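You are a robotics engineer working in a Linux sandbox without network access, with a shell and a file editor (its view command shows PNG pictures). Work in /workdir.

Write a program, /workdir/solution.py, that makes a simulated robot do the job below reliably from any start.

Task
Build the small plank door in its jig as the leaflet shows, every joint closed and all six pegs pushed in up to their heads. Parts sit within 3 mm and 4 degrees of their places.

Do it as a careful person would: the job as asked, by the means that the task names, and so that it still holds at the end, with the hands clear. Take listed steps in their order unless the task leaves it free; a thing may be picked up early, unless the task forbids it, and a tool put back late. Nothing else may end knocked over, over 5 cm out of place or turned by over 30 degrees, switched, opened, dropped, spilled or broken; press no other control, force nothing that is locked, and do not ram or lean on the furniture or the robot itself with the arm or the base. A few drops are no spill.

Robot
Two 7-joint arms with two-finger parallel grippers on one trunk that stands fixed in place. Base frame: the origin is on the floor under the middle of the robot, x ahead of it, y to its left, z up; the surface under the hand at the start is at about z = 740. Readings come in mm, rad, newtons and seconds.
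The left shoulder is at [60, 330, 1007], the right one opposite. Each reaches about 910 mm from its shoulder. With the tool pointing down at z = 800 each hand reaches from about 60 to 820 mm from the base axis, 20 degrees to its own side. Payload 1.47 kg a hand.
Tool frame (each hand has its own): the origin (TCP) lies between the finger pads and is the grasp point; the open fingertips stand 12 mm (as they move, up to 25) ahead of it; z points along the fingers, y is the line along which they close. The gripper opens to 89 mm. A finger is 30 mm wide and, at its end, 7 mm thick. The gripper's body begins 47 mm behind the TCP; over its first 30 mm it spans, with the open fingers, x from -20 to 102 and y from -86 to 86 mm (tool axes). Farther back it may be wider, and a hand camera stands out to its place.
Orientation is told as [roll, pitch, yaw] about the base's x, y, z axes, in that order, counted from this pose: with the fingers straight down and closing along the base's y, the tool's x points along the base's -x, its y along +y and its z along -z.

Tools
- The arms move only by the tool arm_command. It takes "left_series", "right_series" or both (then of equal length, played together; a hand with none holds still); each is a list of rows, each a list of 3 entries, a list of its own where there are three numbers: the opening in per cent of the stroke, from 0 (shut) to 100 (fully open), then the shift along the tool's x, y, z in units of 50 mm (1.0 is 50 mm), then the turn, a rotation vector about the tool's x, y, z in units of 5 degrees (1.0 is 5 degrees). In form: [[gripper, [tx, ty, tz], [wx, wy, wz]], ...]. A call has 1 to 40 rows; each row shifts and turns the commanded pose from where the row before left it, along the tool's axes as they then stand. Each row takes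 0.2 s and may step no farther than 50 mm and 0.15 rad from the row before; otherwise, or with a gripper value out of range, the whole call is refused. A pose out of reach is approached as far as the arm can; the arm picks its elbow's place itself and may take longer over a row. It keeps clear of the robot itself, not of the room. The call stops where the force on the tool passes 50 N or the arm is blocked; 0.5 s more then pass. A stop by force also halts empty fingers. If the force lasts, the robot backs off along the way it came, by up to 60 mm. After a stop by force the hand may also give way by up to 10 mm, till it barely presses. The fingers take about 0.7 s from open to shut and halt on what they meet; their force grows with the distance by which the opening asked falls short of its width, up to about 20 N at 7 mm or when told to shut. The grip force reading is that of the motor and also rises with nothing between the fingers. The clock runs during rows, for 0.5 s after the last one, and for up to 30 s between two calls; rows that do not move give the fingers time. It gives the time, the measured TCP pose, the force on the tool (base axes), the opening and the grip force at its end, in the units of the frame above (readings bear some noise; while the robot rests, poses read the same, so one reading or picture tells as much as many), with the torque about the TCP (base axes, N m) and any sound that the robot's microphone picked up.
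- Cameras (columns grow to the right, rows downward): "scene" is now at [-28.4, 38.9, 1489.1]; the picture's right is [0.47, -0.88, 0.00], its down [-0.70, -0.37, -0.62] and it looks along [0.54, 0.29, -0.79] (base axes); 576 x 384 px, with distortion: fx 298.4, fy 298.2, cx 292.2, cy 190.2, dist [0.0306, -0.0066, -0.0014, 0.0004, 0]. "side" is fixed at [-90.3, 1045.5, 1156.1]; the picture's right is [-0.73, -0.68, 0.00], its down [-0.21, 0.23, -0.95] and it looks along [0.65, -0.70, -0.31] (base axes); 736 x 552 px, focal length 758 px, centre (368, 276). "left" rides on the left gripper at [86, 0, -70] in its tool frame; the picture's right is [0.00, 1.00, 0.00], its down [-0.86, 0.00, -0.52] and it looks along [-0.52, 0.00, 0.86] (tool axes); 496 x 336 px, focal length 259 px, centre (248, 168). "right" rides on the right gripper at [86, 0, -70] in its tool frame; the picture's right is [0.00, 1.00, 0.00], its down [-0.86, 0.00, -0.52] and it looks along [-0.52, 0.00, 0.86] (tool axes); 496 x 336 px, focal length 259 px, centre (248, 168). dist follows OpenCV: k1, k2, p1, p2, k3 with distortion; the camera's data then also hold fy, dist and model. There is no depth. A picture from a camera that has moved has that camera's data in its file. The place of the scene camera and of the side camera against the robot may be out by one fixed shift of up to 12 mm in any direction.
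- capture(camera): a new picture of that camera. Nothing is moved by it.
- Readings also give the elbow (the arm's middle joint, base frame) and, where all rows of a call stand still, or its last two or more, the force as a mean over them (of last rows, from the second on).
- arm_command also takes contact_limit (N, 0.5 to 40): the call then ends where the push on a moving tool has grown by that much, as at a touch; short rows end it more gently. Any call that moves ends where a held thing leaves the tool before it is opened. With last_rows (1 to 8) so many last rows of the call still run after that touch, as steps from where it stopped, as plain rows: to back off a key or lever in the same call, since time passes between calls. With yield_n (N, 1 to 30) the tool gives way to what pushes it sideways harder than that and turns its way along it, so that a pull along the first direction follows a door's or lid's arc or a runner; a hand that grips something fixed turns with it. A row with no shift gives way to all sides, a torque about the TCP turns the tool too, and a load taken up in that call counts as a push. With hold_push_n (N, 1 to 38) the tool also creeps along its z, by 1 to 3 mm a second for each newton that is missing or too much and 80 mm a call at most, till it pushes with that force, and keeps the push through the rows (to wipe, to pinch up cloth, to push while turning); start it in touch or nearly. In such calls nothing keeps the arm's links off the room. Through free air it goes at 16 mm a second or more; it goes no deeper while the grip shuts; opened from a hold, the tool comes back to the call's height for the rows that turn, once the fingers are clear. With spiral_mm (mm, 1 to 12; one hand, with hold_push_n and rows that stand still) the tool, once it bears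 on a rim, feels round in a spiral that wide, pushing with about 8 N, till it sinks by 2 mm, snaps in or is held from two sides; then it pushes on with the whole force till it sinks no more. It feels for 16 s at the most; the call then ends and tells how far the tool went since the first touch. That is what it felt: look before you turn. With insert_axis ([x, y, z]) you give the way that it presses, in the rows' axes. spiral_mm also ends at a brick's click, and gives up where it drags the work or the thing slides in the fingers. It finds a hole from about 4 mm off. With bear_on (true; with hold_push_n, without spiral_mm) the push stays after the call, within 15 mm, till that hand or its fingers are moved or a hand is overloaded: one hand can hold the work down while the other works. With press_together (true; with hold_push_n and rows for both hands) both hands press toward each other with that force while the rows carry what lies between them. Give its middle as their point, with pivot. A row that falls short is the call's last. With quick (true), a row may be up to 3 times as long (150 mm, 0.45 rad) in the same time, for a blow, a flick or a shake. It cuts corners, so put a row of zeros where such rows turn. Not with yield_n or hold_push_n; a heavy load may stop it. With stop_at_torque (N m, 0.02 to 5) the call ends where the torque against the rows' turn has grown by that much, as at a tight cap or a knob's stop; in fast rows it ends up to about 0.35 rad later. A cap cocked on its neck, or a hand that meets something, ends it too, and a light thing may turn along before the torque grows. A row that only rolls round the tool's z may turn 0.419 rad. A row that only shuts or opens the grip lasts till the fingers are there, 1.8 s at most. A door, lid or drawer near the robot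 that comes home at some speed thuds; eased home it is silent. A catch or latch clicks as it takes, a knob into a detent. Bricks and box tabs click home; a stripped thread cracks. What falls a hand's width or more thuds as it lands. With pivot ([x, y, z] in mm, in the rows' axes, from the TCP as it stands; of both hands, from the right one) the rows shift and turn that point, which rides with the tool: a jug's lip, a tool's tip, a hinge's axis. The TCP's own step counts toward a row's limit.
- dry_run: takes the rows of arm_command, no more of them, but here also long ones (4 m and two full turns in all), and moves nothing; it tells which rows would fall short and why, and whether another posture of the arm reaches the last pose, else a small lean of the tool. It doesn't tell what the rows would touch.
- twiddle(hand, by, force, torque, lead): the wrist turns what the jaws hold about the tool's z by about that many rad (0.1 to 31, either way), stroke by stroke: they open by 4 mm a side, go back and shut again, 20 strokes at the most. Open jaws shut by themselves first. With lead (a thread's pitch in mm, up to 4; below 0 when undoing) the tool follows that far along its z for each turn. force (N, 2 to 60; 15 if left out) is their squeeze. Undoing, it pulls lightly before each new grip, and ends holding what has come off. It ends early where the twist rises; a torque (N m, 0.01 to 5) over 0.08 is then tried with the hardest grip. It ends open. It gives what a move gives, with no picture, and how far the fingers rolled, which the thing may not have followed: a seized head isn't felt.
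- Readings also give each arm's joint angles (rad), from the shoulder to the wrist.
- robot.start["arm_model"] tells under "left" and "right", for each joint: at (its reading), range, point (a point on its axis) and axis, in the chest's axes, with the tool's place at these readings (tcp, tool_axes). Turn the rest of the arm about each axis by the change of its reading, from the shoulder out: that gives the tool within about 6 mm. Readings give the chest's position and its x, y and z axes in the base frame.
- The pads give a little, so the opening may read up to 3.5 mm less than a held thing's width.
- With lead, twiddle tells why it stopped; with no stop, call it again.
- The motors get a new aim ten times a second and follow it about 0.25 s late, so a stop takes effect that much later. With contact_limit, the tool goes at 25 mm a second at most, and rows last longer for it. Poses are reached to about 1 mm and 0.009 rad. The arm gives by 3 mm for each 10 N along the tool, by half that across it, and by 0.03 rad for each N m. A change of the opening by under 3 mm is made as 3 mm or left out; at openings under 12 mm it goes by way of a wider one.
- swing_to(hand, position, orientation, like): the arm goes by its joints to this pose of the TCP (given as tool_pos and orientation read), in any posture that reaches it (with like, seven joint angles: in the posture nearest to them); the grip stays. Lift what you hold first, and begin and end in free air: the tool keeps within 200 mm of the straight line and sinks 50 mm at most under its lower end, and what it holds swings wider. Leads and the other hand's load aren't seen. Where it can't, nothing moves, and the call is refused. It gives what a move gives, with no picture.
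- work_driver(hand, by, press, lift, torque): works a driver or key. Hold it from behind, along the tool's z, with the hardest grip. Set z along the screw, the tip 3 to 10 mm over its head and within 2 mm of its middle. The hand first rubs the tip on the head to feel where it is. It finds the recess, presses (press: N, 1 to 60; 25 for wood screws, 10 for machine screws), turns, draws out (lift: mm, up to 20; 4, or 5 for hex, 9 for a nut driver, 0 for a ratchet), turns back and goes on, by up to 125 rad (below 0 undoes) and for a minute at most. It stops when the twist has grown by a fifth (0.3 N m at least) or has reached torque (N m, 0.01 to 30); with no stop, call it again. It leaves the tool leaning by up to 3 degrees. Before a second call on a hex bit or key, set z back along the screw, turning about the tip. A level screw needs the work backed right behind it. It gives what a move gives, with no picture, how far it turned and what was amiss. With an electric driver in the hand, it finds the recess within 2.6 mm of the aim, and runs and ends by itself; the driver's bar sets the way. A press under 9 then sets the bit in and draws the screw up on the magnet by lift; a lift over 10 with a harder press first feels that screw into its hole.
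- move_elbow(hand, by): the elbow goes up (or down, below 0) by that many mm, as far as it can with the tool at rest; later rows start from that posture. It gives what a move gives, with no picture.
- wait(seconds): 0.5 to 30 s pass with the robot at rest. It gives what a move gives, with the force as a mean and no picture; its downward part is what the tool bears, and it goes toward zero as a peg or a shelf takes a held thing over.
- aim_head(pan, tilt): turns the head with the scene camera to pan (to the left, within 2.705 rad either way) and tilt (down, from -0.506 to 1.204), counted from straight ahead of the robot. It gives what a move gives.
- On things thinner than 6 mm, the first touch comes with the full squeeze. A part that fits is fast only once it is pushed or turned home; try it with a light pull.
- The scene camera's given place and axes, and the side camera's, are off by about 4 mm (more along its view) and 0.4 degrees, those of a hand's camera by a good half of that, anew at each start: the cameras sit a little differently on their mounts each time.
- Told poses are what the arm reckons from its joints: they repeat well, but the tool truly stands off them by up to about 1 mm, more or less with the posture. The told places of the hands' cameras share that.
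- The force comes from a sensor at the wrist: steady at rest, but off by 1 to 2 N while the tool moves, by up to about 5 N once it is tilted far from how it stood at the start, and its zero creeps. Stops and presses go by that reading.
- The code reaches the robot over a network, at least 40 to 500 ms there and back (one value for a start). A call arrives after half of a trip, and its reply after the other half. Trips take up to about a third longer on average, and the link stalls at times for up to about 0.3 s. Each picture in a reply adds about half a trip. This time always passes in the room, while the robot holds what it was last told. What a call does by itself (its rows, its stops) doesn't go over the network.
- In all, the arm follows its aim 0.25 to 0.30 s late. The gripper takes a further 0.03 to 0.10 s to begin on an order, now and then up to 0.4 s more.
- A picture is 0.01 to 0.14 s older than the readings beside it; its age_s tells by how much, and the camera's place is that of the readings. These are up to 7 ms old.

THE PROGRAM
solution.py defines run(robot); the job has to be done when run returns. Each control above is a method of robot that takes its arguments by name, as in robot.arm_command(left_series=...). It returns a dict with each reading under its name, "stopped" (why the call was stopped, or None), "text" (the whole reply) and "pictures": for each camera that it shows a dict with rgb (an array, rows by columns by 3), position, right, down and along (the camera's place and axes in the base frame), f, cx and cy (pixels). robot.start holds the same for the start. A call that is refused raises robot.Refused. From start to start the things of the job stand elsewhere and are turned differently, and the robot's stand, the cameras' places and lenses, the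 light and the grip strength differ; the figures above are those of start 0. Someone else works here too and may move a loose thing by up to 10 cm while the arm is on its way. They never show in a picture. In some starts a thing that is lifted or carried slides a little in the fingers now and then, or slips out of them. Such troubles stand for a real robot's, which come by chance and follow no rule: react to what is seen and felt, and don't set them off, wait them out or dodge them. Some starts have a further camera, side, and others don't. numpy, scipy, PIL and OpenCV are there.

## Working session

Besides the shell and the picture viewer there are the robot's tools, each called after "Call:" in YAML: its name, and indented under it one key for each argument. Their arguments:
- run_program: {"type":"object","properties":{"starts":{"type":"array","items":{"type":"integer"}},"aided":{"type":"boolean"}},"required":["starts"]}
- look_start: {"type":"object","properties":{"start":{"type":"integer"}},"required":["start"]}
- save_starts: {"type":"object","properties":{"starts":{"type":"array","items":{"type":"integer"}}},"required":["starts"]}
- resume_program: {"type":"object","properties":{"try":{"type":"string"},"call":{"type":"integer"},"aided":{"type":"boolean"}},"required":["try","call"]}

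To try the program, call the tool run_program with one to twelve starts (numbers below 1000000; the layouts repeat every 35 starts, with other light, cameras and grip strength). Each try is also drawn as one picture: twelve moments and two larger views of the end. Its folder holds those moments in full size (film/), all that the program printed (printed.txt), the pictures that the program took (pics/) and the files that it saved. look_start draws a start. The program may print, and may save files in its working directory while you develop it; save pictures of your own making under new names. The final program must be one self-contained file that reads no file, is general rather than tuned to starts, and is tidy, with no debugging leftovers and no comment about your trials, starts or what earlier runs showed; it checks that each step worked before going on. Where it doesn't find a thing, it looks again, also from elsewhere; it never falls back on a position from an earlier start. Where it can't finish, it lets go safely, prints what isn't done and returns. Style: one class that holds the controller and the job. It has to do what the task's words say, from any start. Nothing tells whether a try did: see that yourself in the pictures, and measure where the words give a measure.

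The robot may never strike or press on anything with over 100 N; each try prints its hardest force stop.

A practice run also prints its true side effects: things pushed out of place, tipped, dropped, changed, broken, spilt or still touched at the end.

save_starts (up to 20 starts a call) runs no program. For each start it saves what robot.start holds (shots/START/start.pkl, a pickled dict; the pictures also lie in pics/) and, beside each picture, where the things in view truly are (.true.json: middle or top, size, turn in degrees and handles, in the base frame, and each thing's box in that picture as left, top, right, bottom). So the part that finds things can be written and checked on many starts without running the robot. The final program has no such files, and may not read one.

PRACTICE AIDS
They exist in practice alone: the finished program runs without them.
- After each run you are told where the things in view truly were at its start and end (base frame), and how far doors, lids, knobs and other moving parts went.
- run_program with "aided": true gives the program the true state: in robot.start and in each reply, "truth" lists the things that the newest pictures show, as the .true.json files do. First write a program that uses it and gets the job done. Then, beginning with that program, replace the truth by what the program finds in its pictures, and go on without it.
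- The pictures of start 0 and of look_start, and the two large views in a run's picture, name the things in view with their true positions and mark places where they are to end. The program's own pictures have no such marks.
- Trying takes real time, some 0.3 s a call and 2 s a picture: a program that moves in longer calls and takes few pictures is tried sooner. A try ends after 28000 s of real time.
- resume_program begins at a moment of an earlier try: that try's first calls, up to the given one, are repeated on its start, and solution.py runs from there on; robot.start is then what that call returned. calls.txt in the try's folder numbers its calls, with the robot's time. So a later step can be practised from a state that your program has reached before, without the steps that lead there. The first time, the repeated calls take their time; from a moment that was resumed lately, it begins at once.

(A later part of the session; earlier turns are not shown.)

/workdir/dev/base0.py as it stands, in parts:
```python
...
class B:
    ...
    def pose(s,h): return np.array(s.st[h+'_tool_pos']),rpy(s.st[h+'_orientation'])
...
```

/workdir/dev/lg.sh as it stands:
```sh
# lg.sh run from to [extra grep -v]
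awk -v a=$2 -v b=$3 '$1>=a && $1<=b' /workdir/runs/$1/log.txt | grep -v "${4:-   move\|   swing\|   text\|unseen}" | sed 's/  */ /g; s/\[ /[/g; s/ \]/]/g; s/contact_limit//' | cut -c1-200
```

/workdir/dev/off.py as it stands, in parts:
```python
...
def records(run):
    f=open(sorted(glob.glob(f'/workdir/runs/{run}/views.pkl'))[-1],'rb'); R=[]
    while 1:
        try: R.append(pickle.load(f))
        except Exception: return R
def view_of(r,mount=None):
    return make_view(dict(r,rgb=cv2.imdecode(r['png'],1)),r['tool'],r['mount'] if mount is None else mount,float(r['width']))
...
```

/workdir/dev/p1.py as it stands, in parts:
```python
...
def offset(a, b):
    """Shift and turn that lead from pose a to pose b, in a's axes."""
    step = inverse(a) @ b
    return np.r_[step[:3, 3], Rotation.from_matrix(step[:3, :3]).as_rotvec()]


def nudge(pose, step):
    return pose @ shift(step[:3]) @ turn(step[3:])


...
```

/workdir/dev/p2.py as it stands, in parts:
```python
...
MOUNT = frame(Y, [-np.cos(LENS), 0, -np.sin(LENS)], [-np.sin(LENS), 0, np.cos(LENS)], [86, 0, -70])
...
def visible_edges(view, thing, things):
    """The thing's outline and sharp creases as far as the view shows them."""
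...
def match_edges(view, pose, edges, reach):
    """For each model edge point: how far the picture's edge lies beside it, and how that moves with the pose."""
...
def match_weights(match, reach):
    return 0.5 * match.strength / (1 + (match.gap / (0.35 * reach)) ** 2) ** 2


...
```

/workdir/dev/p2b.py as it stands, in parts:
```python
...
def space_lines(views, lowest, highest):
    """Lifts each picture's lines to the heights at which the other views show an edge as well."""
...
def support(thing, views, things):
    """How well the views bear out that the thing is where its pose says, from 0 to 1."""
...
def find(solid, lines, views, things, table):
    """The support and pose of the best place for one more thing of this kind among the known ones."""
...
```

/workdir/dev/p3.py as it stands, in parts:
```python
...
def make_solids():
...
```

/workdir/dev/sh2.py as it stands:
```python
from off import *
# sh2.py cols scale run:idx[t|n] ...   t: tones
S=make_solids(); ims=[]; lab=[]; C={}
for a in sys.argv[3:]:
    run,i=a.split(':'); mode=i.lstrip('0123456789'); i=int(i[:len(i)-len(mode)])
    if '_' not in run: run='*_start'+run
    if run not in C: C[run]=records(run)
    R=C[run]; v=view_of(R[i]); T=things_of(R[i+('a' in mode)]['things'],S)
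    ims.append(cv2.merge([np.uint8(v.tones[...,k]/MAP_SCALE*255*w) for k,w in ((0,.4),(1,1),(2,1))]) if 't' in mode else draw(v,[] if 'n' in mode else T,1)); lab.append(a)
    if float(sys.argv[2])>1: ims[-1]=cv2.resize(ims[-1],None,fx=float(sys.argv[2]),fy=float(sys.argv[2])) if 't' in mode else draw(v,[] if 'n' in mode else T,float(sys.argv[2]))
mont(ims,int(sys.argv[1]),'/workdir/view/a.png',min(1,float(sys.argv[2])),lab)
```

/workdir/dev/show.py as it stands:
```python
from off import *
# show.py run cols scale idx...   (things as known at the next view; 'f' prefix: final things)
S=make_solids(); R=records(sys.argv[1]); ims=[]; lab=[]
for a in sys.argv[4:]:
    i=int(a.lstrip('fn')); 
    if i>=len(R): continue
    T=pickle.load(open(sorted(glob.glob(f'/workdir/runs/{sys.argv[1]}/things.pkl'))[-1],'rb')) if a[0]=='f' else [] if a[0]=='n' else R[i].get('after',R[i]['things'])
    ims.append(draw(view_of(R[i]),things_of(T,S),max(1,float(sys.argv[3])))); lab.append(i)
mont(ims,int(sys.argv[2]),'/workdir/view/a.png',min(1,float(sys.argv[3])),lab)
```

View /workdir/view/a.png

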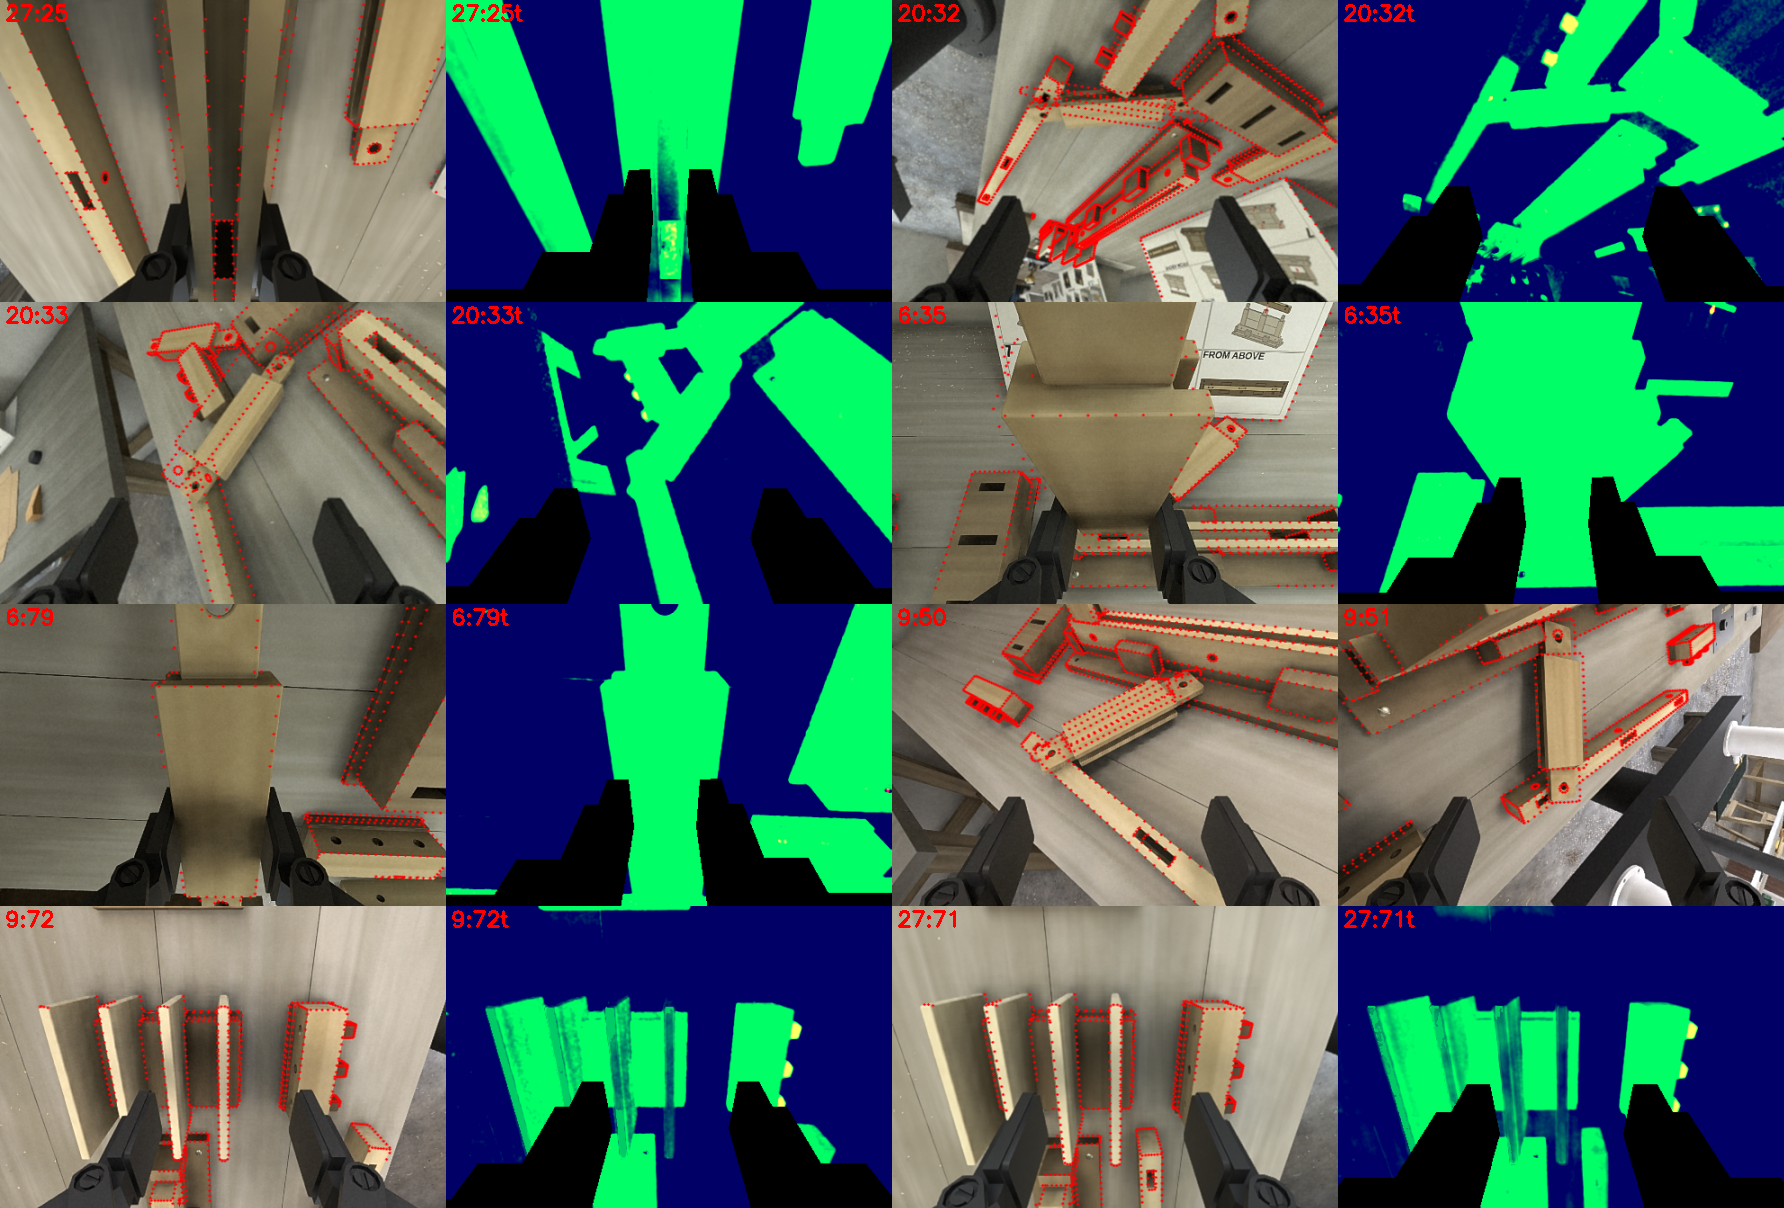

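```bash
cd /workdir; sh dev/lg.sh 015_start6 430 535 "   move\|   swing\|   text\|unseen" | awk '/view/{v=$3; next} {print v, $0}' | head -48
```

```text
  432 home level 0.5 short 0
46  443 track stile 445 [0.74] [672.34 239. 789.25] [-0.08 0.15 -0.77 0.09 0.07 0.44]
46  444 track end rail 321 [0.72 0.7 0.54 0.49 0.44 0.39 0.31 0.28] [671.93 404.5 869.92] [0.56 -0.47 -1.01 0.25 -0. 0.34]
46  444 groove [0.03 0.83]
46  444 inspect end rail [0.56 0.47 1.01 0.25 0. -0.34] [1.17 1.1]
48  449 track middle rail 395 [0.72] [773.68 298.11 753.81] [1.99 1.08 0.18 1.06 0.34 0.26]
48  453 PLAN middle rail at [774. 298. 754.] -> [672. 238. 870.] cost 1.4 ease 0.26 w 50/64 pick [-21. -16. -51.] home [-0. -60. 180.] short 0 grip [-20. 1. -30.] n41
49  460 track middle rail 62 [0.58] [774.78 299.17 753.7] [0.1 -1.53 0.14 -0.23 -0.13 0.03]
50  462 track middle rail 44 [0.59] [774.8 299.72 753.4] [0.31 -0.36 0.4 0.1 0.3 -0.08]
51  468 track middle rail 47 [0.45 0.42] [774.18 298.42 828.36] [-0.11 -0.03 0.64 0.01 0.1 -0.01]
52  476 track middle rail 45 [0.47 0.54] [670.92 238.18 940.03] [-0.86 -0.41 2.7 1.76 2.84 0.25]
53  479 track middle rail 48 [0.46 0.46] [672.39 237.93 922.67] [0.17 -0.18 8.63 -0.79 -0.61 -0.87]
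53  479 track stile 140 [0.84] [672.01 238.9 789.32] [-0.32 -0.1 0.06 -0.01 -0.05 -0.07]
53  482 probe 39 [0. 0. 0.] False level 51.4
54  482 track middle rail 33 [0.47] [672.37 237.44 920.71] [0.02 -0. -0.04 0. -0.01 0.]
54  482 track stile 139 [0.82] [672.08 238.93 789.47] [0.07 0.02 0.15 0. -0.06 -0.04]
54  485 probe 39 [-2. 0. 0.] False level 50.9
55  485 track middle rail 33 [0.51] [670.13 237.61 920.26] [-0.11 0.01 -0.09 -0. -0.12 0.]
55  485 track stile 136 [0.83] [671.91 239.01 789.54] [-0.17 0.09 0.07 0.02 -0.01 -0.04]
55  488 probe 39 [2. -0. 0.] False level 50.8
56  488 track middle rail 34 [0.49] [675.97 238.39 920.14] [0.86 0.02 -0.17 -0.01 1.22 0.01]
56  488 track stile 131 [0.83] [672.07 238.99 789.66] [0.16 -0.02 0.13 0.02 -0.03 -0.06]
56  491 probe 39 [0.01 2.5 0.] False level 50.6
57  491 track middle rail 33 [0.58] [673.49 239.61 920.39] [0.31 -0. 0.09 0. 0.16 0.01]
57  491 track stile 142 [0.84] [672.15 238.89 789.89] [0.07 -0.1 0.23 -0.01 0.05 0.04]
57  494 probe 39 [-0.01 -2.5 0.] False level 50.1
58  494 track middle rail 33 [0.51] [673.19 238.12 920.07] [0.01 -0.01 0.05 0. -0.03 0.]
58  494 track stile 134 [0.83] [671.71 239.04 789.81] [-0.44 0.15 -0.08 0.1 -0.02 0.03]
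58  496 probe 39 [-2.49 3.01 0.] False level 50.5
59  497 track middle rail 33 [0.48] [669.22 239.95 920.31] [-0.03 -0.01 0.04 0. -0.14 0.]
59  497 track stile 156 [0.87] [672.17 239.15 790.03] [0.46 0.11 0.22 0.05 0.09 0.02]
59  500 probe 39 [2.49 -3.01 0.] False level 50.0
60  501 track middle rail 34 [0.47] [675.36 237.97 919.88] [0.22 0. -0.11 0. 0.61 0.]
60  501 track stile 146 [0.82] [672.04 239.07 790.08] [-0.12 -0.09 0.05 0.06 -0.03 -0.1]
60  503 probe 39 [2.51 2.99 0.] False level 50.1
61  503 track middle rail 33 [0.52] [675.02 239.34 920.06] [-0.01 -0. -0.07 0. 0.03 -0.]
61  504 track stile 149 [0.8] [672.21 239.21 790.24] [0.17 0.14 0.16 0.03 0.03 -0.02]
61  506 probe 39 [-2.51 -2.99 0.] False level 49.4
62  507 track middle rail 34 [0.52] [670.47 238.46 919.6] [0.11 -0. -0.01 0. -0.06 0.]
62  507 track stile 154 [0.84] [672.06 239.22 790.19] [-0.15 0.01 -0.04 0.01 -0.04 0.1]
62  511 probe 39 [-4.5 0.01 0.] True level 27.5
63  516 track middle rail 33 [0.49] [667.9 240.03 908.53] [0. -0. -0.05 0. -0.23 -0.]
63  516 track stile 143 [0.88] [671.57 239.05 790.16] [-0.49 -0.17 -0.04 -0.08 0.04 -0.24]
63  519 probe 39 [4.5 -0.01 0.] False level 40.6
64  522 track middle rail 34 [0.32 0.46] [679.48 236.72 905.11] [4.74 -1.22 -9.07 0.12 2.08 0.14]
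64  522 track stile 148 [0.73] [673.12 239.05 790.56] [1.55 0. 0.4 -0.03 0.29 0.08]
64  525 probe 39 [0.01 6. 0.] True level 33.9
65  530 track middle rail 47 [0.41 0.47] [674.84 244.08 914.27] [0.22 0.33 -0.74 -1.01 -0.79 0.33]
```

```bash
cd /workdir; sh dev/lg.sh 015_start2 690 830 "   move\|   swing\|   text\|unseen\|track stile" | awk '/view/{v=$3; next} {print v, $0}' | awk 'NR<16 || /SETB|PLAN|True|FAIL/' ; cd dev; python3 sh2.py 3 1.2 6:50a 6:51a 6:52a 6:53a 6:54a 6:64a
```

```text
  694 pressed 1.9913779514021144
138  705 inspect stile [1.78 1.01 1.03 -0.15 0.29 0.13] [2.59 1.61]
140  717 track middle rail 423 [0.53 0.51] [749.02 526.1 806.84] [-0.82 0.73 -1.25 0.15 -0.46 -0.06]
140  717 track end rail 234 [0.69 0.68] [693.46 395.57 750.31] [-0.43 0.31 3.69 -0.11 0.23 0.11]
140  717 PLAN middle rail at [749. 526. 807.] -> [568. 238. 868.] cost -0.3 ease 1.00 w 22/36 pick [0. -15. -180.] home [-70. 0. 90.] short 0 grip [2. 20. -0.] n32
141  719 track middle rail 197 [0.75] [749.23 524.31 806.89] [1.8 0.07 0.2 -0.2 0.24 0.23]
142  722 track middle rail 87 [0.74] [749.13 524.26 807.1] [0.04 -0.23 0.03 -0.17 0.01 0.01]
143  727 track middle rail 80 [0.17 0.55] [745.12 526.17 887.59] [-2.11 -5.77 -0.12 -4.53 -0.11 0.06]
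144  732 track middle rail 77 [0.59] [568.49 239.12 939.48] [-0.02 -0.07 0.05 0.17 -0. -0.]
145  734 track middle rail 75 [0.61] [568.93 239.42 915.17] [-0.03 -0.19 0.06 -0.06 -0. -0.01]
145  736 probe 39 [0. 0. 0.] False level 38.2
146  738 track middle rail 75 [0.6] [568.76 240.1 914.07] [-0.01 0.02 -0.08 -0.05 0. -0.01]
146  740 probe 39 [-2. 0. 0.] False level 38.2
147  741 track middle rail 75 [0.6] [567.36 239.42 914.25] [0. 0.18 -0.12 0.04 0.01 -0.01]
147  744 probe 39 [2. -0. 0.] True level 32.1
151  760 probe 39 [2.49 -3.01 0.] True level 31.9
152  766 probe 39 [2.51 2.99 0.] True level 31.8
155  779 probe 39 [4.5 -0.01 0.] True level 32.6
157  788 SETBACK the middle rail doesn't enter its place
159  808 PLAN middle rail at [748. 532. 808.] -> [568. 238. 868.] cost -0.3 ease 1.00 w 22/36 pick [0. -13. -178.] home [-70. 0. 90.] short 0 grip [2. 20. -0.] n33
162  818 FAILTRACK middle rail 73 [0.14 0.37] [745.98 531.05 883.22] [-1.75 -2.07 -3.35 -5.89 -0.54 -0.35]
162  818 SETBACK the middle rail isn't in the fingers as it should be
```

View /workdir/view/a.png

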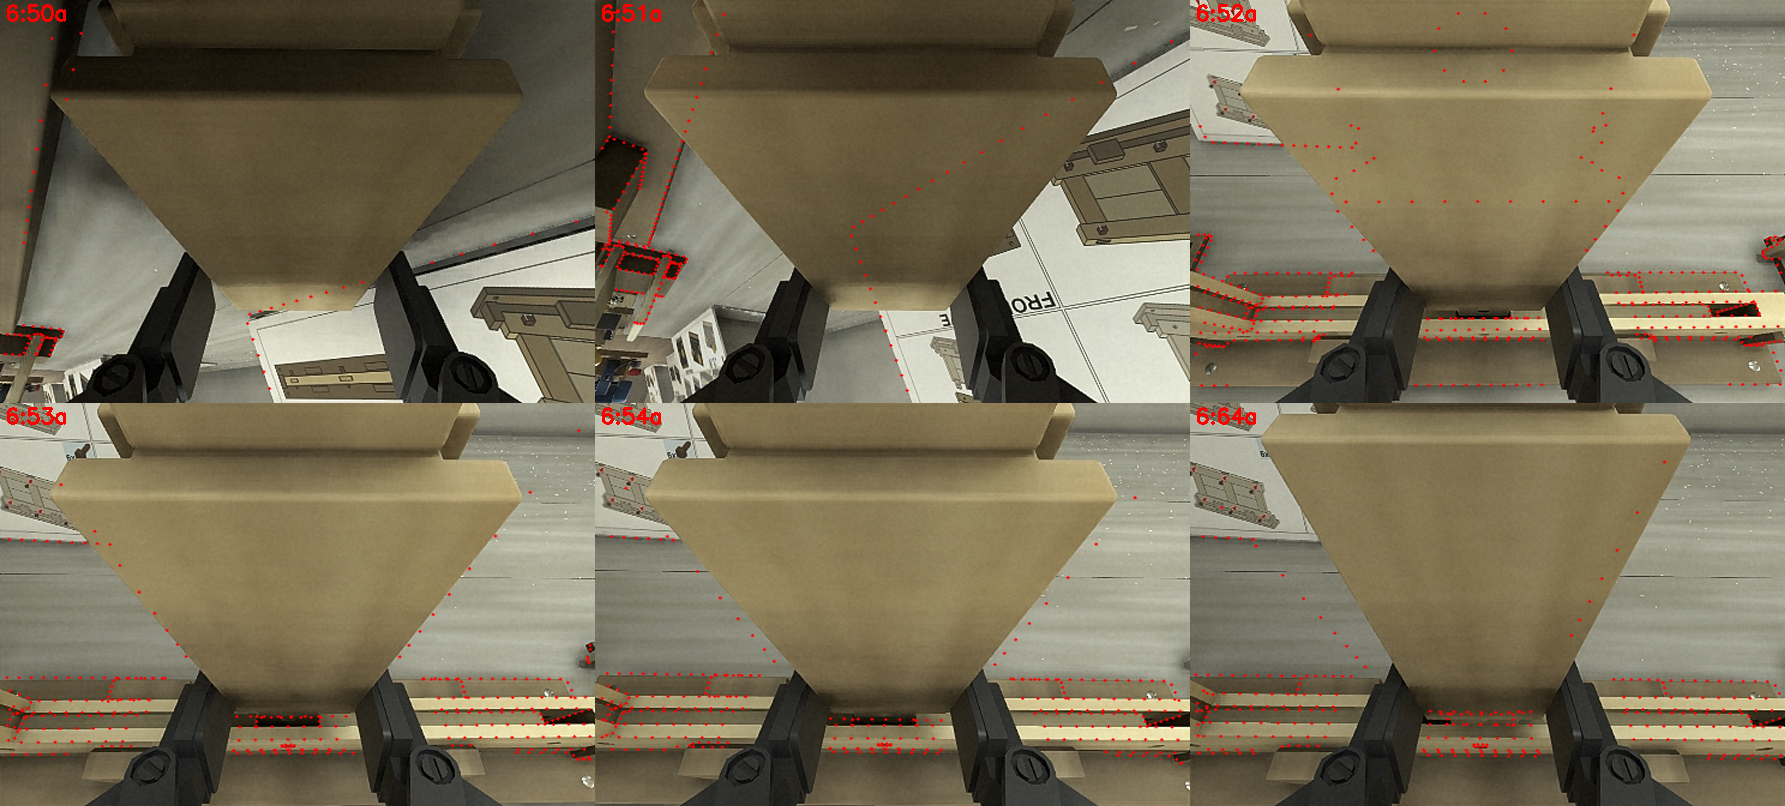

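```bash
cd /workdir; sh dev/lg.sh 015_start2 0 500 "   move\|   swing\|   text\|unseen\|   view" | head -44; for s in 6 9 12 14 16 20 24 26 27; do grep "missing" runs/015_start$s/log.txt | sed 's/  */ /g'; done; cd dev; python3 show.py 015_start2 5 0.7 f0 f1 f2 f3 f4 f5 f6 f7 f8 f9 f10 f11 f12 f13 f14 f15 f16 f17 f18 f19
```

```text
 3 CHECKPOINT 0 view 0
 81 find jig 0.47 0.47 [566.92 238.39 738.96]
 83 find stand 0.34 0.34 [562.37 538.73 739.93]
 86 find peg block 0.42 0.42 [423.59 -76. 739.91]
 94 find peg block 0.41 0.41 [425.36 543.11 739.98]
 129 find jig 0.48 0.48 [567.22 238.19 739.61]
 133 find stand 0.43 0.43 [567.76 538.39 740.11]
 140 find peg block 0.48 0.48 [423.42 -80.55 739.97]
 148 find peg block 0.44 0.44 [424.82 544.04 739.98]
 173 find full rack 0.52 0.52 [566.78 -80.87 739.91]
 184 find leaflet 0.45 0.45 [776.79 347.9 740.11]
 202 find stile 0.50 0.50 [435.76 238.95 769.38]
 215 find stile 0.48 0.48 [356.2 307.06 765.13]
 234 find middle rail 0.50 0.50 [746.79 520.67 810.47]
 254 find end rail 0.49 0.49 [747. 520.48 809.63]
 277 find end rail 0.49 0.49 [747. 520.48 809.63]
 281 missing ['stile', 'middle rail', 'end rail', 'end rail'] mount [1.73 -0.43 0.92 0.06 -2.1 -3.05]
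 281 CHECKPOINT 46 view 20
 363 find stile 0.53 0.53 [355.39 307.13 761.57]
 439 find middle rail 0.51 0.51 [749.62 525.27 808.15]
 293 missing [] mount [ 2.54 -2.92 -0.77 3.55 -2.06 4.71]
 298 missing [] mount [-0.58 -0.5 -3.92 -1.21 -2.46 2.53]
 301 missing [] mount [-0.95 1.04 3.41 1.95 1.96 0.82]
 293 missing [] mount [-0.74 -1.28 -3.13 4.68 1.83 -0.45]
 286 missing [] mount [-0.56 -1.31 1.36 -6.11 -0.71 3.45]
 296 missing [] mount [-0.39 -0.79 0.55 1.78 -3.46 -0.87]
 292 missing ['middle rail'] mount [ 0.07 1.94 1.21 -1.36 -0.97 -0.27]
 295 missing [] mount [ 0.12 -0.01 -2.54 2.73 5.21 -1.44]
 315 missing [] mount [-0.49 -0.58 4.96 0.15 -0.2 0.24]
```

View /workdir/view/a.png

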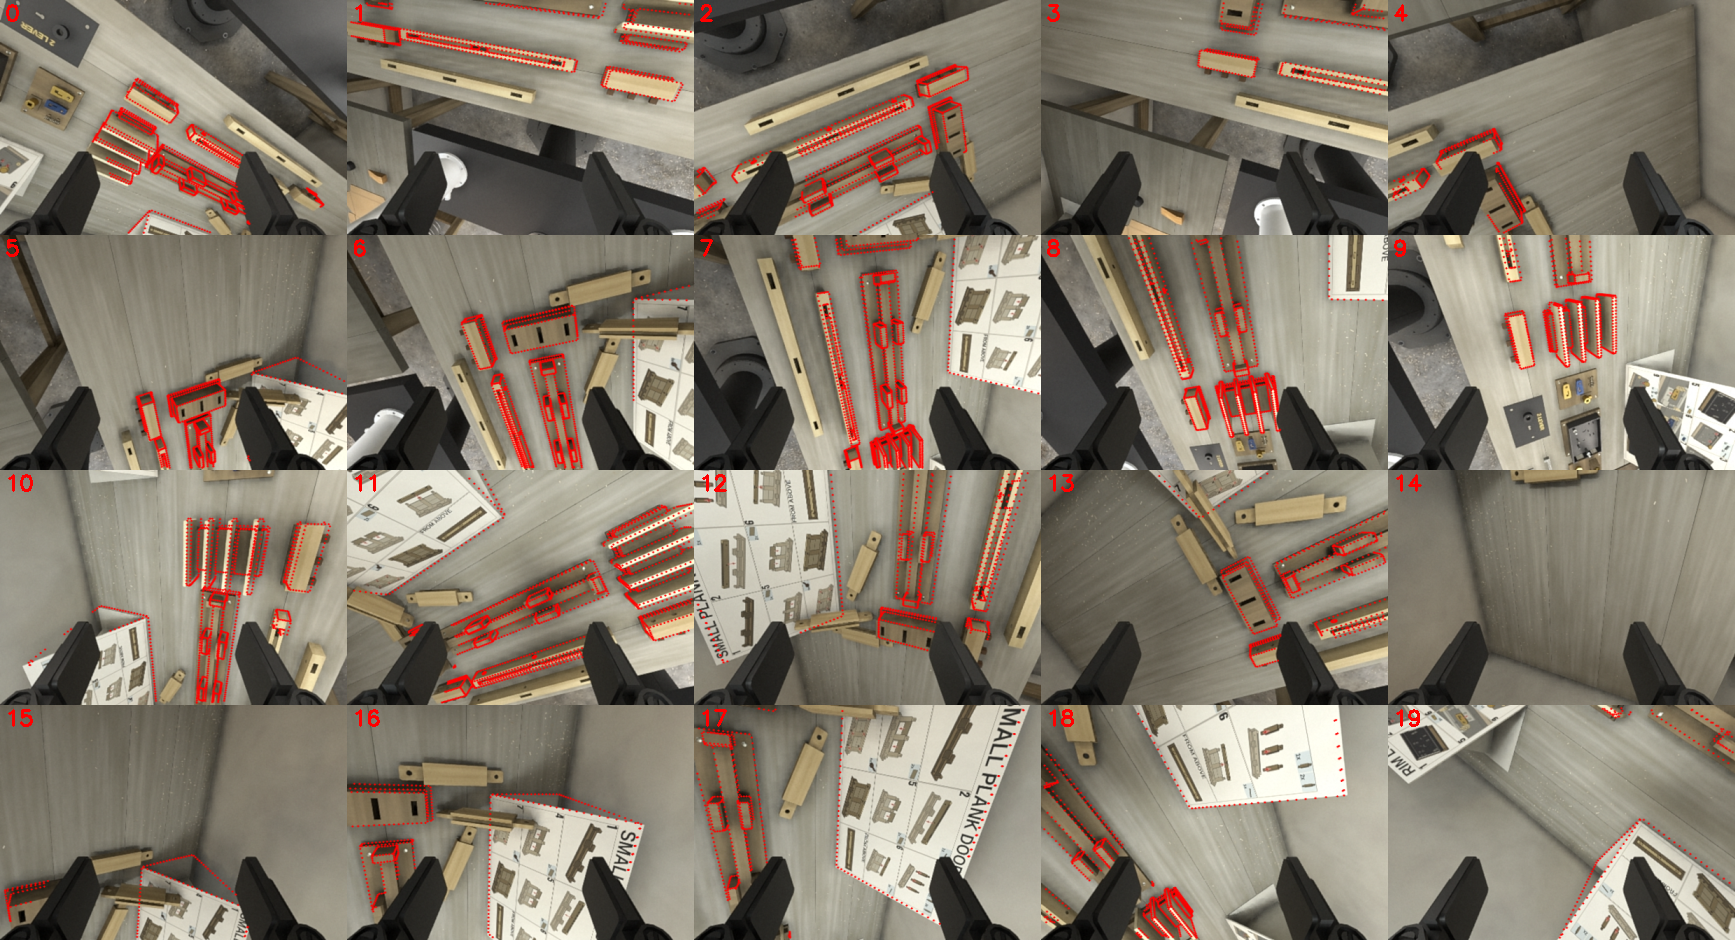

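```bash
cd /workdir/dev; cat > t15.py <<'E'
from off import *
S=make_solids()
def cal(mount, views, things, reaches):
    stiffness = np.outer([1] + [1] * len(things), (0.02, 0.02, 0.02, 100, 100, 100)).ravel()
    seen = [(v, i, e) for v in views for i, t in enumerate(things) for e in [visible_edges(v, t, things)] if len(e) > 3]
    for reach in reaches:
        matrix, vector = np.diag(stiffness), np.zeros(len(stiffness))
        for view, i, edges in seen:
            match = match_edges(view, things[i].pose, edges, reach)
            jacobian, index = np.c_[match.by_camera, match.by_thing], np.r_[0:6, 6 * i + 6:6 * i + 12]
            weighted = jacobian.T * match_weights(match, reach)
            matrix[np.ix_(index, index)] += weighted @ jacobian
            vector[index] += weighted @ match.gap
        steps = np.linalg.solve(matrix, vector).reshape(-1, 6)
        mount = nudge(mount, steps[0])
        for thing, step in zip(things, steps[1:]):
            thing.pose = nudge(thing.pose, step)
        for view in views:
            view.pose = view.tool @ mount
    return mount
R=records('015_start'+sys.argv[1])[:20]; rng=np.random.default_rng(int(sys.argv[1])); true=None
for trial in range(int(sys.argv[2])):
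    M=MOUNT if true is None else nudge(true,rng.normal(size=6)*(4,4,4,.008,.008,.008))
    V=[view_of(r,M) for r in R]; L=space_lines(V,732,920); T=[]; sc=[]
    for k in ('jig','stand','peg block','peg block'):
        s,p=find(S[k],L,V,T,740); sc.append(s)
        if s>.2: T.append(Record(solid=S[k],pose=p))
    print('start',offset(M if true is None else true,M)*(1,1,1,1e3,1e3,1e3),np.array(sc))
    for n in range(3):
        t0=time.time(); M=cal(M,V,T,(10,10,8,8,6,6,4,4,3,2,1.5))
        print('   ',offset(MOUNT,M)*(1,1,1,1e3,1e3,1e3),np.array([support(t,V,T) for t in T]),T[0].pose[:3,3],'%.1f'%(time.time()-t0))
        if support(T[0],V,T)>.66 and trial: break
    if true is None: true=M
E
(python3 t15.py 6 7 > /tmp/a.txt &); python3 t15.py 2 7; sleep 3; cat /tmp/a.txt
```

```text
start [0. 0. 0. 0. 0. 0.] [0.47 0.34 0.41 0.41]
    [ 3.91 -0.18 -0.14  3.42  0.66 -1.56] [0.74 0.72 0.69 0.66] [571.16 239.89 740.06] 0.7
    [ 3.94 -0.19 -0.14  3.43  0.6  -1.56] [0.74 0.72 0.69 0.66] [571.16 239.89 740.03] 0.5
    [ 3.94 -0.19 -0.14  3.42  0.6  -1.57] [0.74 0.72 0.69 0.66] [571.16 239.89 740.03] 0.5
start [  0.76  -2.09  -1.65 -19.53  14.4    9.15] [0.37 0.34 0.29 0.29]
    [ 7.63  0.21  0.02 -3.87  6.43  0.78] [0.48 0.35 0.29 0.3 ] [576.59 236.35 742.84] 0.6
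    [ 5.02  2.17 -1.09  3.19  7.06  0.6 ] [0.5  0.49 0.31 0.3 ] [574.65 237.72 742.34] 0.7
    [ 3.9  -0.35 -0.1   3.14  0.71 -1.57] [0.75 0.73 0.32 0.38] [571.18 239.92 739.98] 0.7
start [-1.3   3.1   1.12 -4.43  7.82 -2.48] [0.38 0.38 0.41 0.31]
    [ 4.1  -0.33 -0.05  3.19  0.25 -1.75] [0.74 0.73 0.7  0.32] [571.17 239.9  739.96] 0.6
start [-1.32 -3.17  1.82 -0.79  4.36 -4.86] [0.5  0.49 0.49 0.48]
    [ 3.92 -0.16 -0.15  3.46  0.63 -1.54] [0.75 0.73 0.69 0.66] [571.15 239.9  740.06] 0.4
start [ 0.51 -3.57  3.37  1.5   2.64  3.28] [0.46 0.44 0.44 0.43]
    [ 3.87 -0.17 -0.14  3.44  0.73 -1.51] [0.75 0.73 0.69 0.66] [571.16 239.91 740.06] 0.4
start [ -4.04   3.13   8.23 -13.11 -13.84 -12.04] [0.33 0.23 0.26 0.24]
    [  4.7   -0.56   5.35 -14.73 -21.74 -11.34] [0.4  0.28 0.31 0.31] [559.89 233.07 738.2 ] 0.4
    [  5.03  -2.68   3.47 -16.78 -19.68  -9.76] [0.43 0.36 0.27 0.29] [561.67 233.65 738.57] 0.4
    [ 1.95  1.02  1.33 -9.26 -9.85 -5.07] [0.44 0.4  0.26 0.27] [563.18 233.63 739.36] 0.4
start [3.37 0.51 4.31 5.78 1.68 2.27] [0.34 0.38 0.36 0.35]
    [ 3.89 -0.15 -0.15  3.47  0.67 -1.54] [0.74 0.71 0.7  0.66] [571.14 239.9  740.08] 0.6
```

```bash
cd /workdir/dev; sed -i 's/(10,10,8,8,6,6,4,4,3,2,1.5)/np.geomspace(24,1.5,24)/; s/for n in range(3)/for n in range(2)/' t15.py; (python3 t15.py 6 7 > /tmp/a.txt &); python3 t15.py 2 7 | sed 's/  */ /g'; sleep 12; sed 's/  */ /g' /tmp/a.txt
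```

```text
start [0. 0. 0. 0. 0. 0.] [0.47 0.34 0.41 0.41]
 [ 3.91 -0.14 -0.16 3.46 0.67 -1.59] [0.74 0.72 0.69 0.66] [571.15 239.9 740.07] 1.5
 [ 3.95 -0.15 -0.16 3.46 0.58 -1.61] [0.74 0.72 0.69 0.65] [571.15 239.9 740.06] 1.4
start [ 0.76 -2.09 -1.65 -19.53 14.4 9.15] [0.37 0.34 0.29 0.28]
 [ 3.98 -0.35 -0.05 3.11 0.5 -1.7 ] [0.75 0.73 0.28 0.37] [571.16 239.92 739.95] 1.6
start [-1.3 3.1 1.12 -4.43 7.82 -2.48] [0.38 0.34 0.41 0.31]
 [ 4.09 -0.34 -0. 3.26 0.27 -1.79] [0.75 0.72 0.69 0.26] [571.18 239.92 739.86] 1.3
start [-1.32 -3.17 1.82 -0.79 4.36 -4.86] [0.5 0.49 0.49 0.48]
 [ 3.92 -0.12 -0.18 3.51 0.62 -1.58] [0.75 0.73 0.69 0.65] [571.14 239.91 740.08] 1.6
start [ 0.51 -3.57 3.37 1.5 2.64 3.28] [0.46 0.44 0.44 0.43]
 [ 3.89 -0.13 -0.16 3.5 0.7 -1.55] [0.75 0.72 0.69 0.66] [571.14 239.92 740.08] 1.7
start [ -4.04 3.13 8.23 -13.11 -13.84 -12.04] [0.33 0.23 0.26 0.24]
 [ 1.55 3.85 -0.05 -4.79 -9.33 -5.59] [0.45 0.31 0.26 0.29] [562.99 232.91 739.53] 1.5
 [ 3.96 -0.38 -0.03 3.21 0.53 -1.66] [0.74 0.7 0.26 0.32] [571.19 239.94 739.85] 1.5
start [3.37 0.51 4.31 5.78 1.68 2.27] [0.34 0.38 0.36 0.35]
 [ 3.9 -0.11 -0.17 3.53 0.66 -1.58] [0.74 0.71 0.7 0.66] [571.13 239.92 740.09] 1.6
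start [0. 0. 0. 0. 0. 0.] [0.46 0.54 0.45 0.41]
 [ 3.16 -2.94 -0.79 3.5 -3.51 4.15] [0.73 0.77 0.63 0.63] [672.17 238.27 740.49] 1.4
 [ 3.18 -2.94 -0.8 3.49 -3.54 4.15] [0.73 0.76 0.63 0.63] [672.17 238.27 740.49] 1.8
start [ 4.21 7.11 -10.21 -1.1 8.11 10.82] [0.32 0.37 0.3 0.23]
 [ 0.11 0.76 -12.78 -1.97 7.43 7.57] [0.52 0.56 0.39 0.29] [667.77 236.8 745.85] 1.9
 [ 2.83 -3.46 -0.5 2.65 -2.71 4.24] [0.74 0.77 0.44 0.28] [672.26 238.34 740.11] 1.9
start [ 2.62 5.99 1.16 4.41 1.43 -8.59] [0.38 0.45 0.41 0.38]
 [ 3.07 -2.92 -0.74 3.57 -3.29 4.32] [0.73 0.77 0.63 0.61] [672.2 238.28 740.43] 1.4
start [-3.39 1.52 -2.32 10.17 10.34 14.39] [0.41 0.47 0.48 0.42]
 [ 3.09 -3.11 -0.77 3.12 -3.36 4.21] [0.74 0.76 0.63 0.62] [672.2 238.28 740.43] 1.6
start [-0.1 5.53 -3.62 -6.53 0.65 2.25] [0.42 0.44 0.36 0.35]
 [ 3.23 -3.28 -0.57 2.82 -3.65 4.15] [0.74 0.77 0.61 0.42] [672.23 238.26 740.27] 1.7
start [-6.4 -6.92 1.42 -6.9 9.67 3.16] [0.46 0.39 0.4 0.39]
 [ 3.14 -3.09 -0.75 3.23 -3.46 4.12] [0.73 0.73 0.63 0.62] [672.2 238.29 740.4 ] 1.8
start [ 1.23 0.83 3.58 -1.22 8.69 -4.21] [0.39 0.54 0.43 0.39]
 [ 3.11 -3.01 -0.79 3.3 -3.38 4.17] [0.74 0.76 0.63 0.61] [672.19 238.28 740.46] 1.7
```

```bash
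cd /workdir; sh dev/lg.sh 015_start26 995 1060 "   move\|   swing\|   text\|unseen" | awk '/view/{v=$3; next} {print v, $0}' | head -14; echo ...; sh dev/lg.sh 015_start26 1160 1176 "unseen" | tail -18 | cut -c1-260; grep "   move" runs/015_start26/log.txt | tail -1
```

```text
132  996 track peg 51 [0.63] [369.71 502.82 766.36] [-0.01 0.03 -0.02 0. -0. -0.]
133  1002 track peg 48 [0.67 0.63 0.66] [331.91 500.76 840.77] [-0.11 0. -0.29 0. 0.38 0.]
133  1010 SETBACK the peg slipped out
140  1034 find peg 0.77 0.77 [434.05 108.18 744.18]
142  1049 track peg 132 [0.77 0.76 0.55] [370.47 -41. 766.49] [-0.51 0.44 -0.03 -11.67 0. -0.03]
142  1050 PLAN peg at [370. -41. 766.] -> [520. 76. 786.] cost 1.5 ease 1.00 w 12/26 pick [0. -20. 0.] home [0. -20. 0.] short 0 grip [-37. 0. 14.] n19
143  1056 track peg 51 [0.72] [370.46 -41.12 766.48] [-0.01 -0.12 -0.03 0. -0.01 0.02]
144  1059 track peg 51 [0.74] [370.41 -41.15 766.34] [-0.05 -0. -0.15 0. -0.02 -0.]
...
 1160 track stile 164 [0.76] [522.36 240.62 789.82] [-0.01 -0.41 0.51 -0.13 -0.02 -0.13]
 1161 track peg 132 [0.71 0.62 0.7 0.7 0.28 0.69 0.16 0.13 0.12 0.06 0.06 0.06 0.04 0.04 0.04 0.02 0.02 0.02] [518.65 240.16 786.9] [-0.69 -0.45 0.01 13.46 0.02 0.02]
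 1161 inspect peg [-0.69 -0.45 0.01 13.46 0.02 0.02] [0.46 0.7]
 1161 CHECKPOINT 517 view 159
 1163 move [578.05 284.51 1129.05] miss [0.21 2.78 0.35 0.03 -0.34 0.16] F [-1.6 -0.7 0.] [0.06 -0.1 -0.01] 88.8 
 1164 swing [0.56 -0.31 0.3 2.23 -0.54 0.48 1.46] [0.53 -0.32 0.33 2.23 -0.52 0.47 1.45]
 1166 move [290.45 -94.44 811.07] miss [-0.16 -0.61 -0.2 -0.13 0.05 -0.09] F [-0.6 1.3 -1.2] [-0.17 -0.15 -0.09] 88.8 
 1167 view 159
 1169 move [421.63 -64.81 1129.05] miss [-0.45 0.21 0.25 -0.13 -0.04 -0.15] F [-0.5 1.1 -1.3] [-0.17 -0.16 -0.08] 88.8 
 1170 swing [-0.13 1.22 2.24 2.01 -1.77 2.65 1.55] [-0.19 1.16 2.21 2. -1.7 2.57 1.57]
 1172 move [291.49 -149.87 806.9] miss [-66.38 36.67 60.49 -0.08 0.04 -0.07] F [-1.2 -0.5 -0.2] [0.07 -0.08 0.] 88.8 
 1172 SETBACK the arm didn't get to its goal
 1172 CHECKPOINT 524 view 160
 1174 move [290.46 -96.26 811.98] miss [0.25 -0.57 -0.15 -0.02 -0.18 0.02] F [-0.7 1. -1.1] [-0.14 -0.15 -0.05] 88.8 
 1175 view 160
 1176 move [291.96 -152.02 806.03] miss [-4.44 10.45 1.96 7.17 1.28 4.26] F [-1.1 -0.3 -0.3] [0.05 -0.1 -0.01] 88.8 
 1176 SETBACK the arm didn't get to its goal
 1176 CHECKPOINT 527 view 161
 1193    move [ 398.03   56.94 1129.05] miss [ 355.89 -133.2   -78.26   -0.     -0.     -0.  ] F [-1.2 -0.5 -0.1] [ 0.07 -0.09  0.  ] 88.8  
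```

```bash
cd /workdir; sh dev/lg.sh 015_start26 1177 1184 "unseen\|CHECK" | cut -c1-130 | head -12; tail -3 runs/015_start26/calls.txt | cut -c1-400; ls runs/015_start26 | grep -v state_; python3 - <<'E'
import cv2
im=cv2.imread('/workdir/runs/015_start26/film.png'); cv2.imwrite('/workdir/view/a.png',im[400:])
E
grep -h "text" runs/01[1-4]*/log.txt | sed 's/^ *[0-9]* *//; s/[0-9.]\+/N/g' | sort | uniq -c | sort -rn | cut -c1-330 | head -14
```

```text
 1178 move [290.71 -100.02 813.97] miss [-0.02 0.01 0.03 0.24 -0.01 0.19] F [-0.5 1. -1.2] [-0.14 -0.14 -0.06] 88.8 
 1179 view 161
 1180 move [293.23 -156.49 804.36] miss [-7.44 13.09 3.54 9.06 2.02 5.] F [-1. -0.4 -0.5] [0.07 -0.1 0.02] 88.8 
 1180 SETBACK the arm didn't get to its goal
 1182 move [291.49 -104.8 816.71] miss [0.25 -0.16 0.21 -0.37 -0.14 0.03] F [-0.6 1.1 -1.2] [-0.15 -0.15 -0.06] 88.8 
 1183 view 162
 1184 move [295.46 -162.22 802.5] miss [-12.58 14.33 6.48 9.81 3.97 5.55] F [-0.9 -0.5 -0.3] [0.06 -0.08 0.03] 88.8 
 1184 SETBACK the arm didn't get to its goal
542 1511.8 s arm_command
543 1512.7 s arm_command
544 1513.7 s arm_command
calls.txt
film
film.png
log.txt
pics
printed.txt
solution.py
things.pkl
views.pkl
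    395 text left joints allow a turn about the tool's z of: [N, -N]
      5 text left hand out of reach, approached as far as the arm can: row N (row N: the arm would meet the robot's body; short by N mm and N rad) | left joints allow a turn about the tool's z of: [N, N]
      4 text left hand out of reach, approached as far as the arm can: row N (row N: the arm would meet the robot's body; short by N mm and N rad) | left joints allow a turn about the tool's z of: [N, -N]
      3 text right joints allow a turn about the tool's z of: [N, -N]
      2 text left joints allow a turn about the tool's z of: [N, N]
      1 text left joints allow a turn about the tool's z of: [N, -N] | stopped in row N (left hand): the force on the tool changed by as much as was asked; the commanded pose now lies on the row's line, as far along as the tool got
      1 text left hand out of reach, approached as far as the arm can: row N (row N: joint N at its end (N is at the shoulder); short by N mm and N rad) | left joints allow a turn about the tool's z of: [N, N]
```

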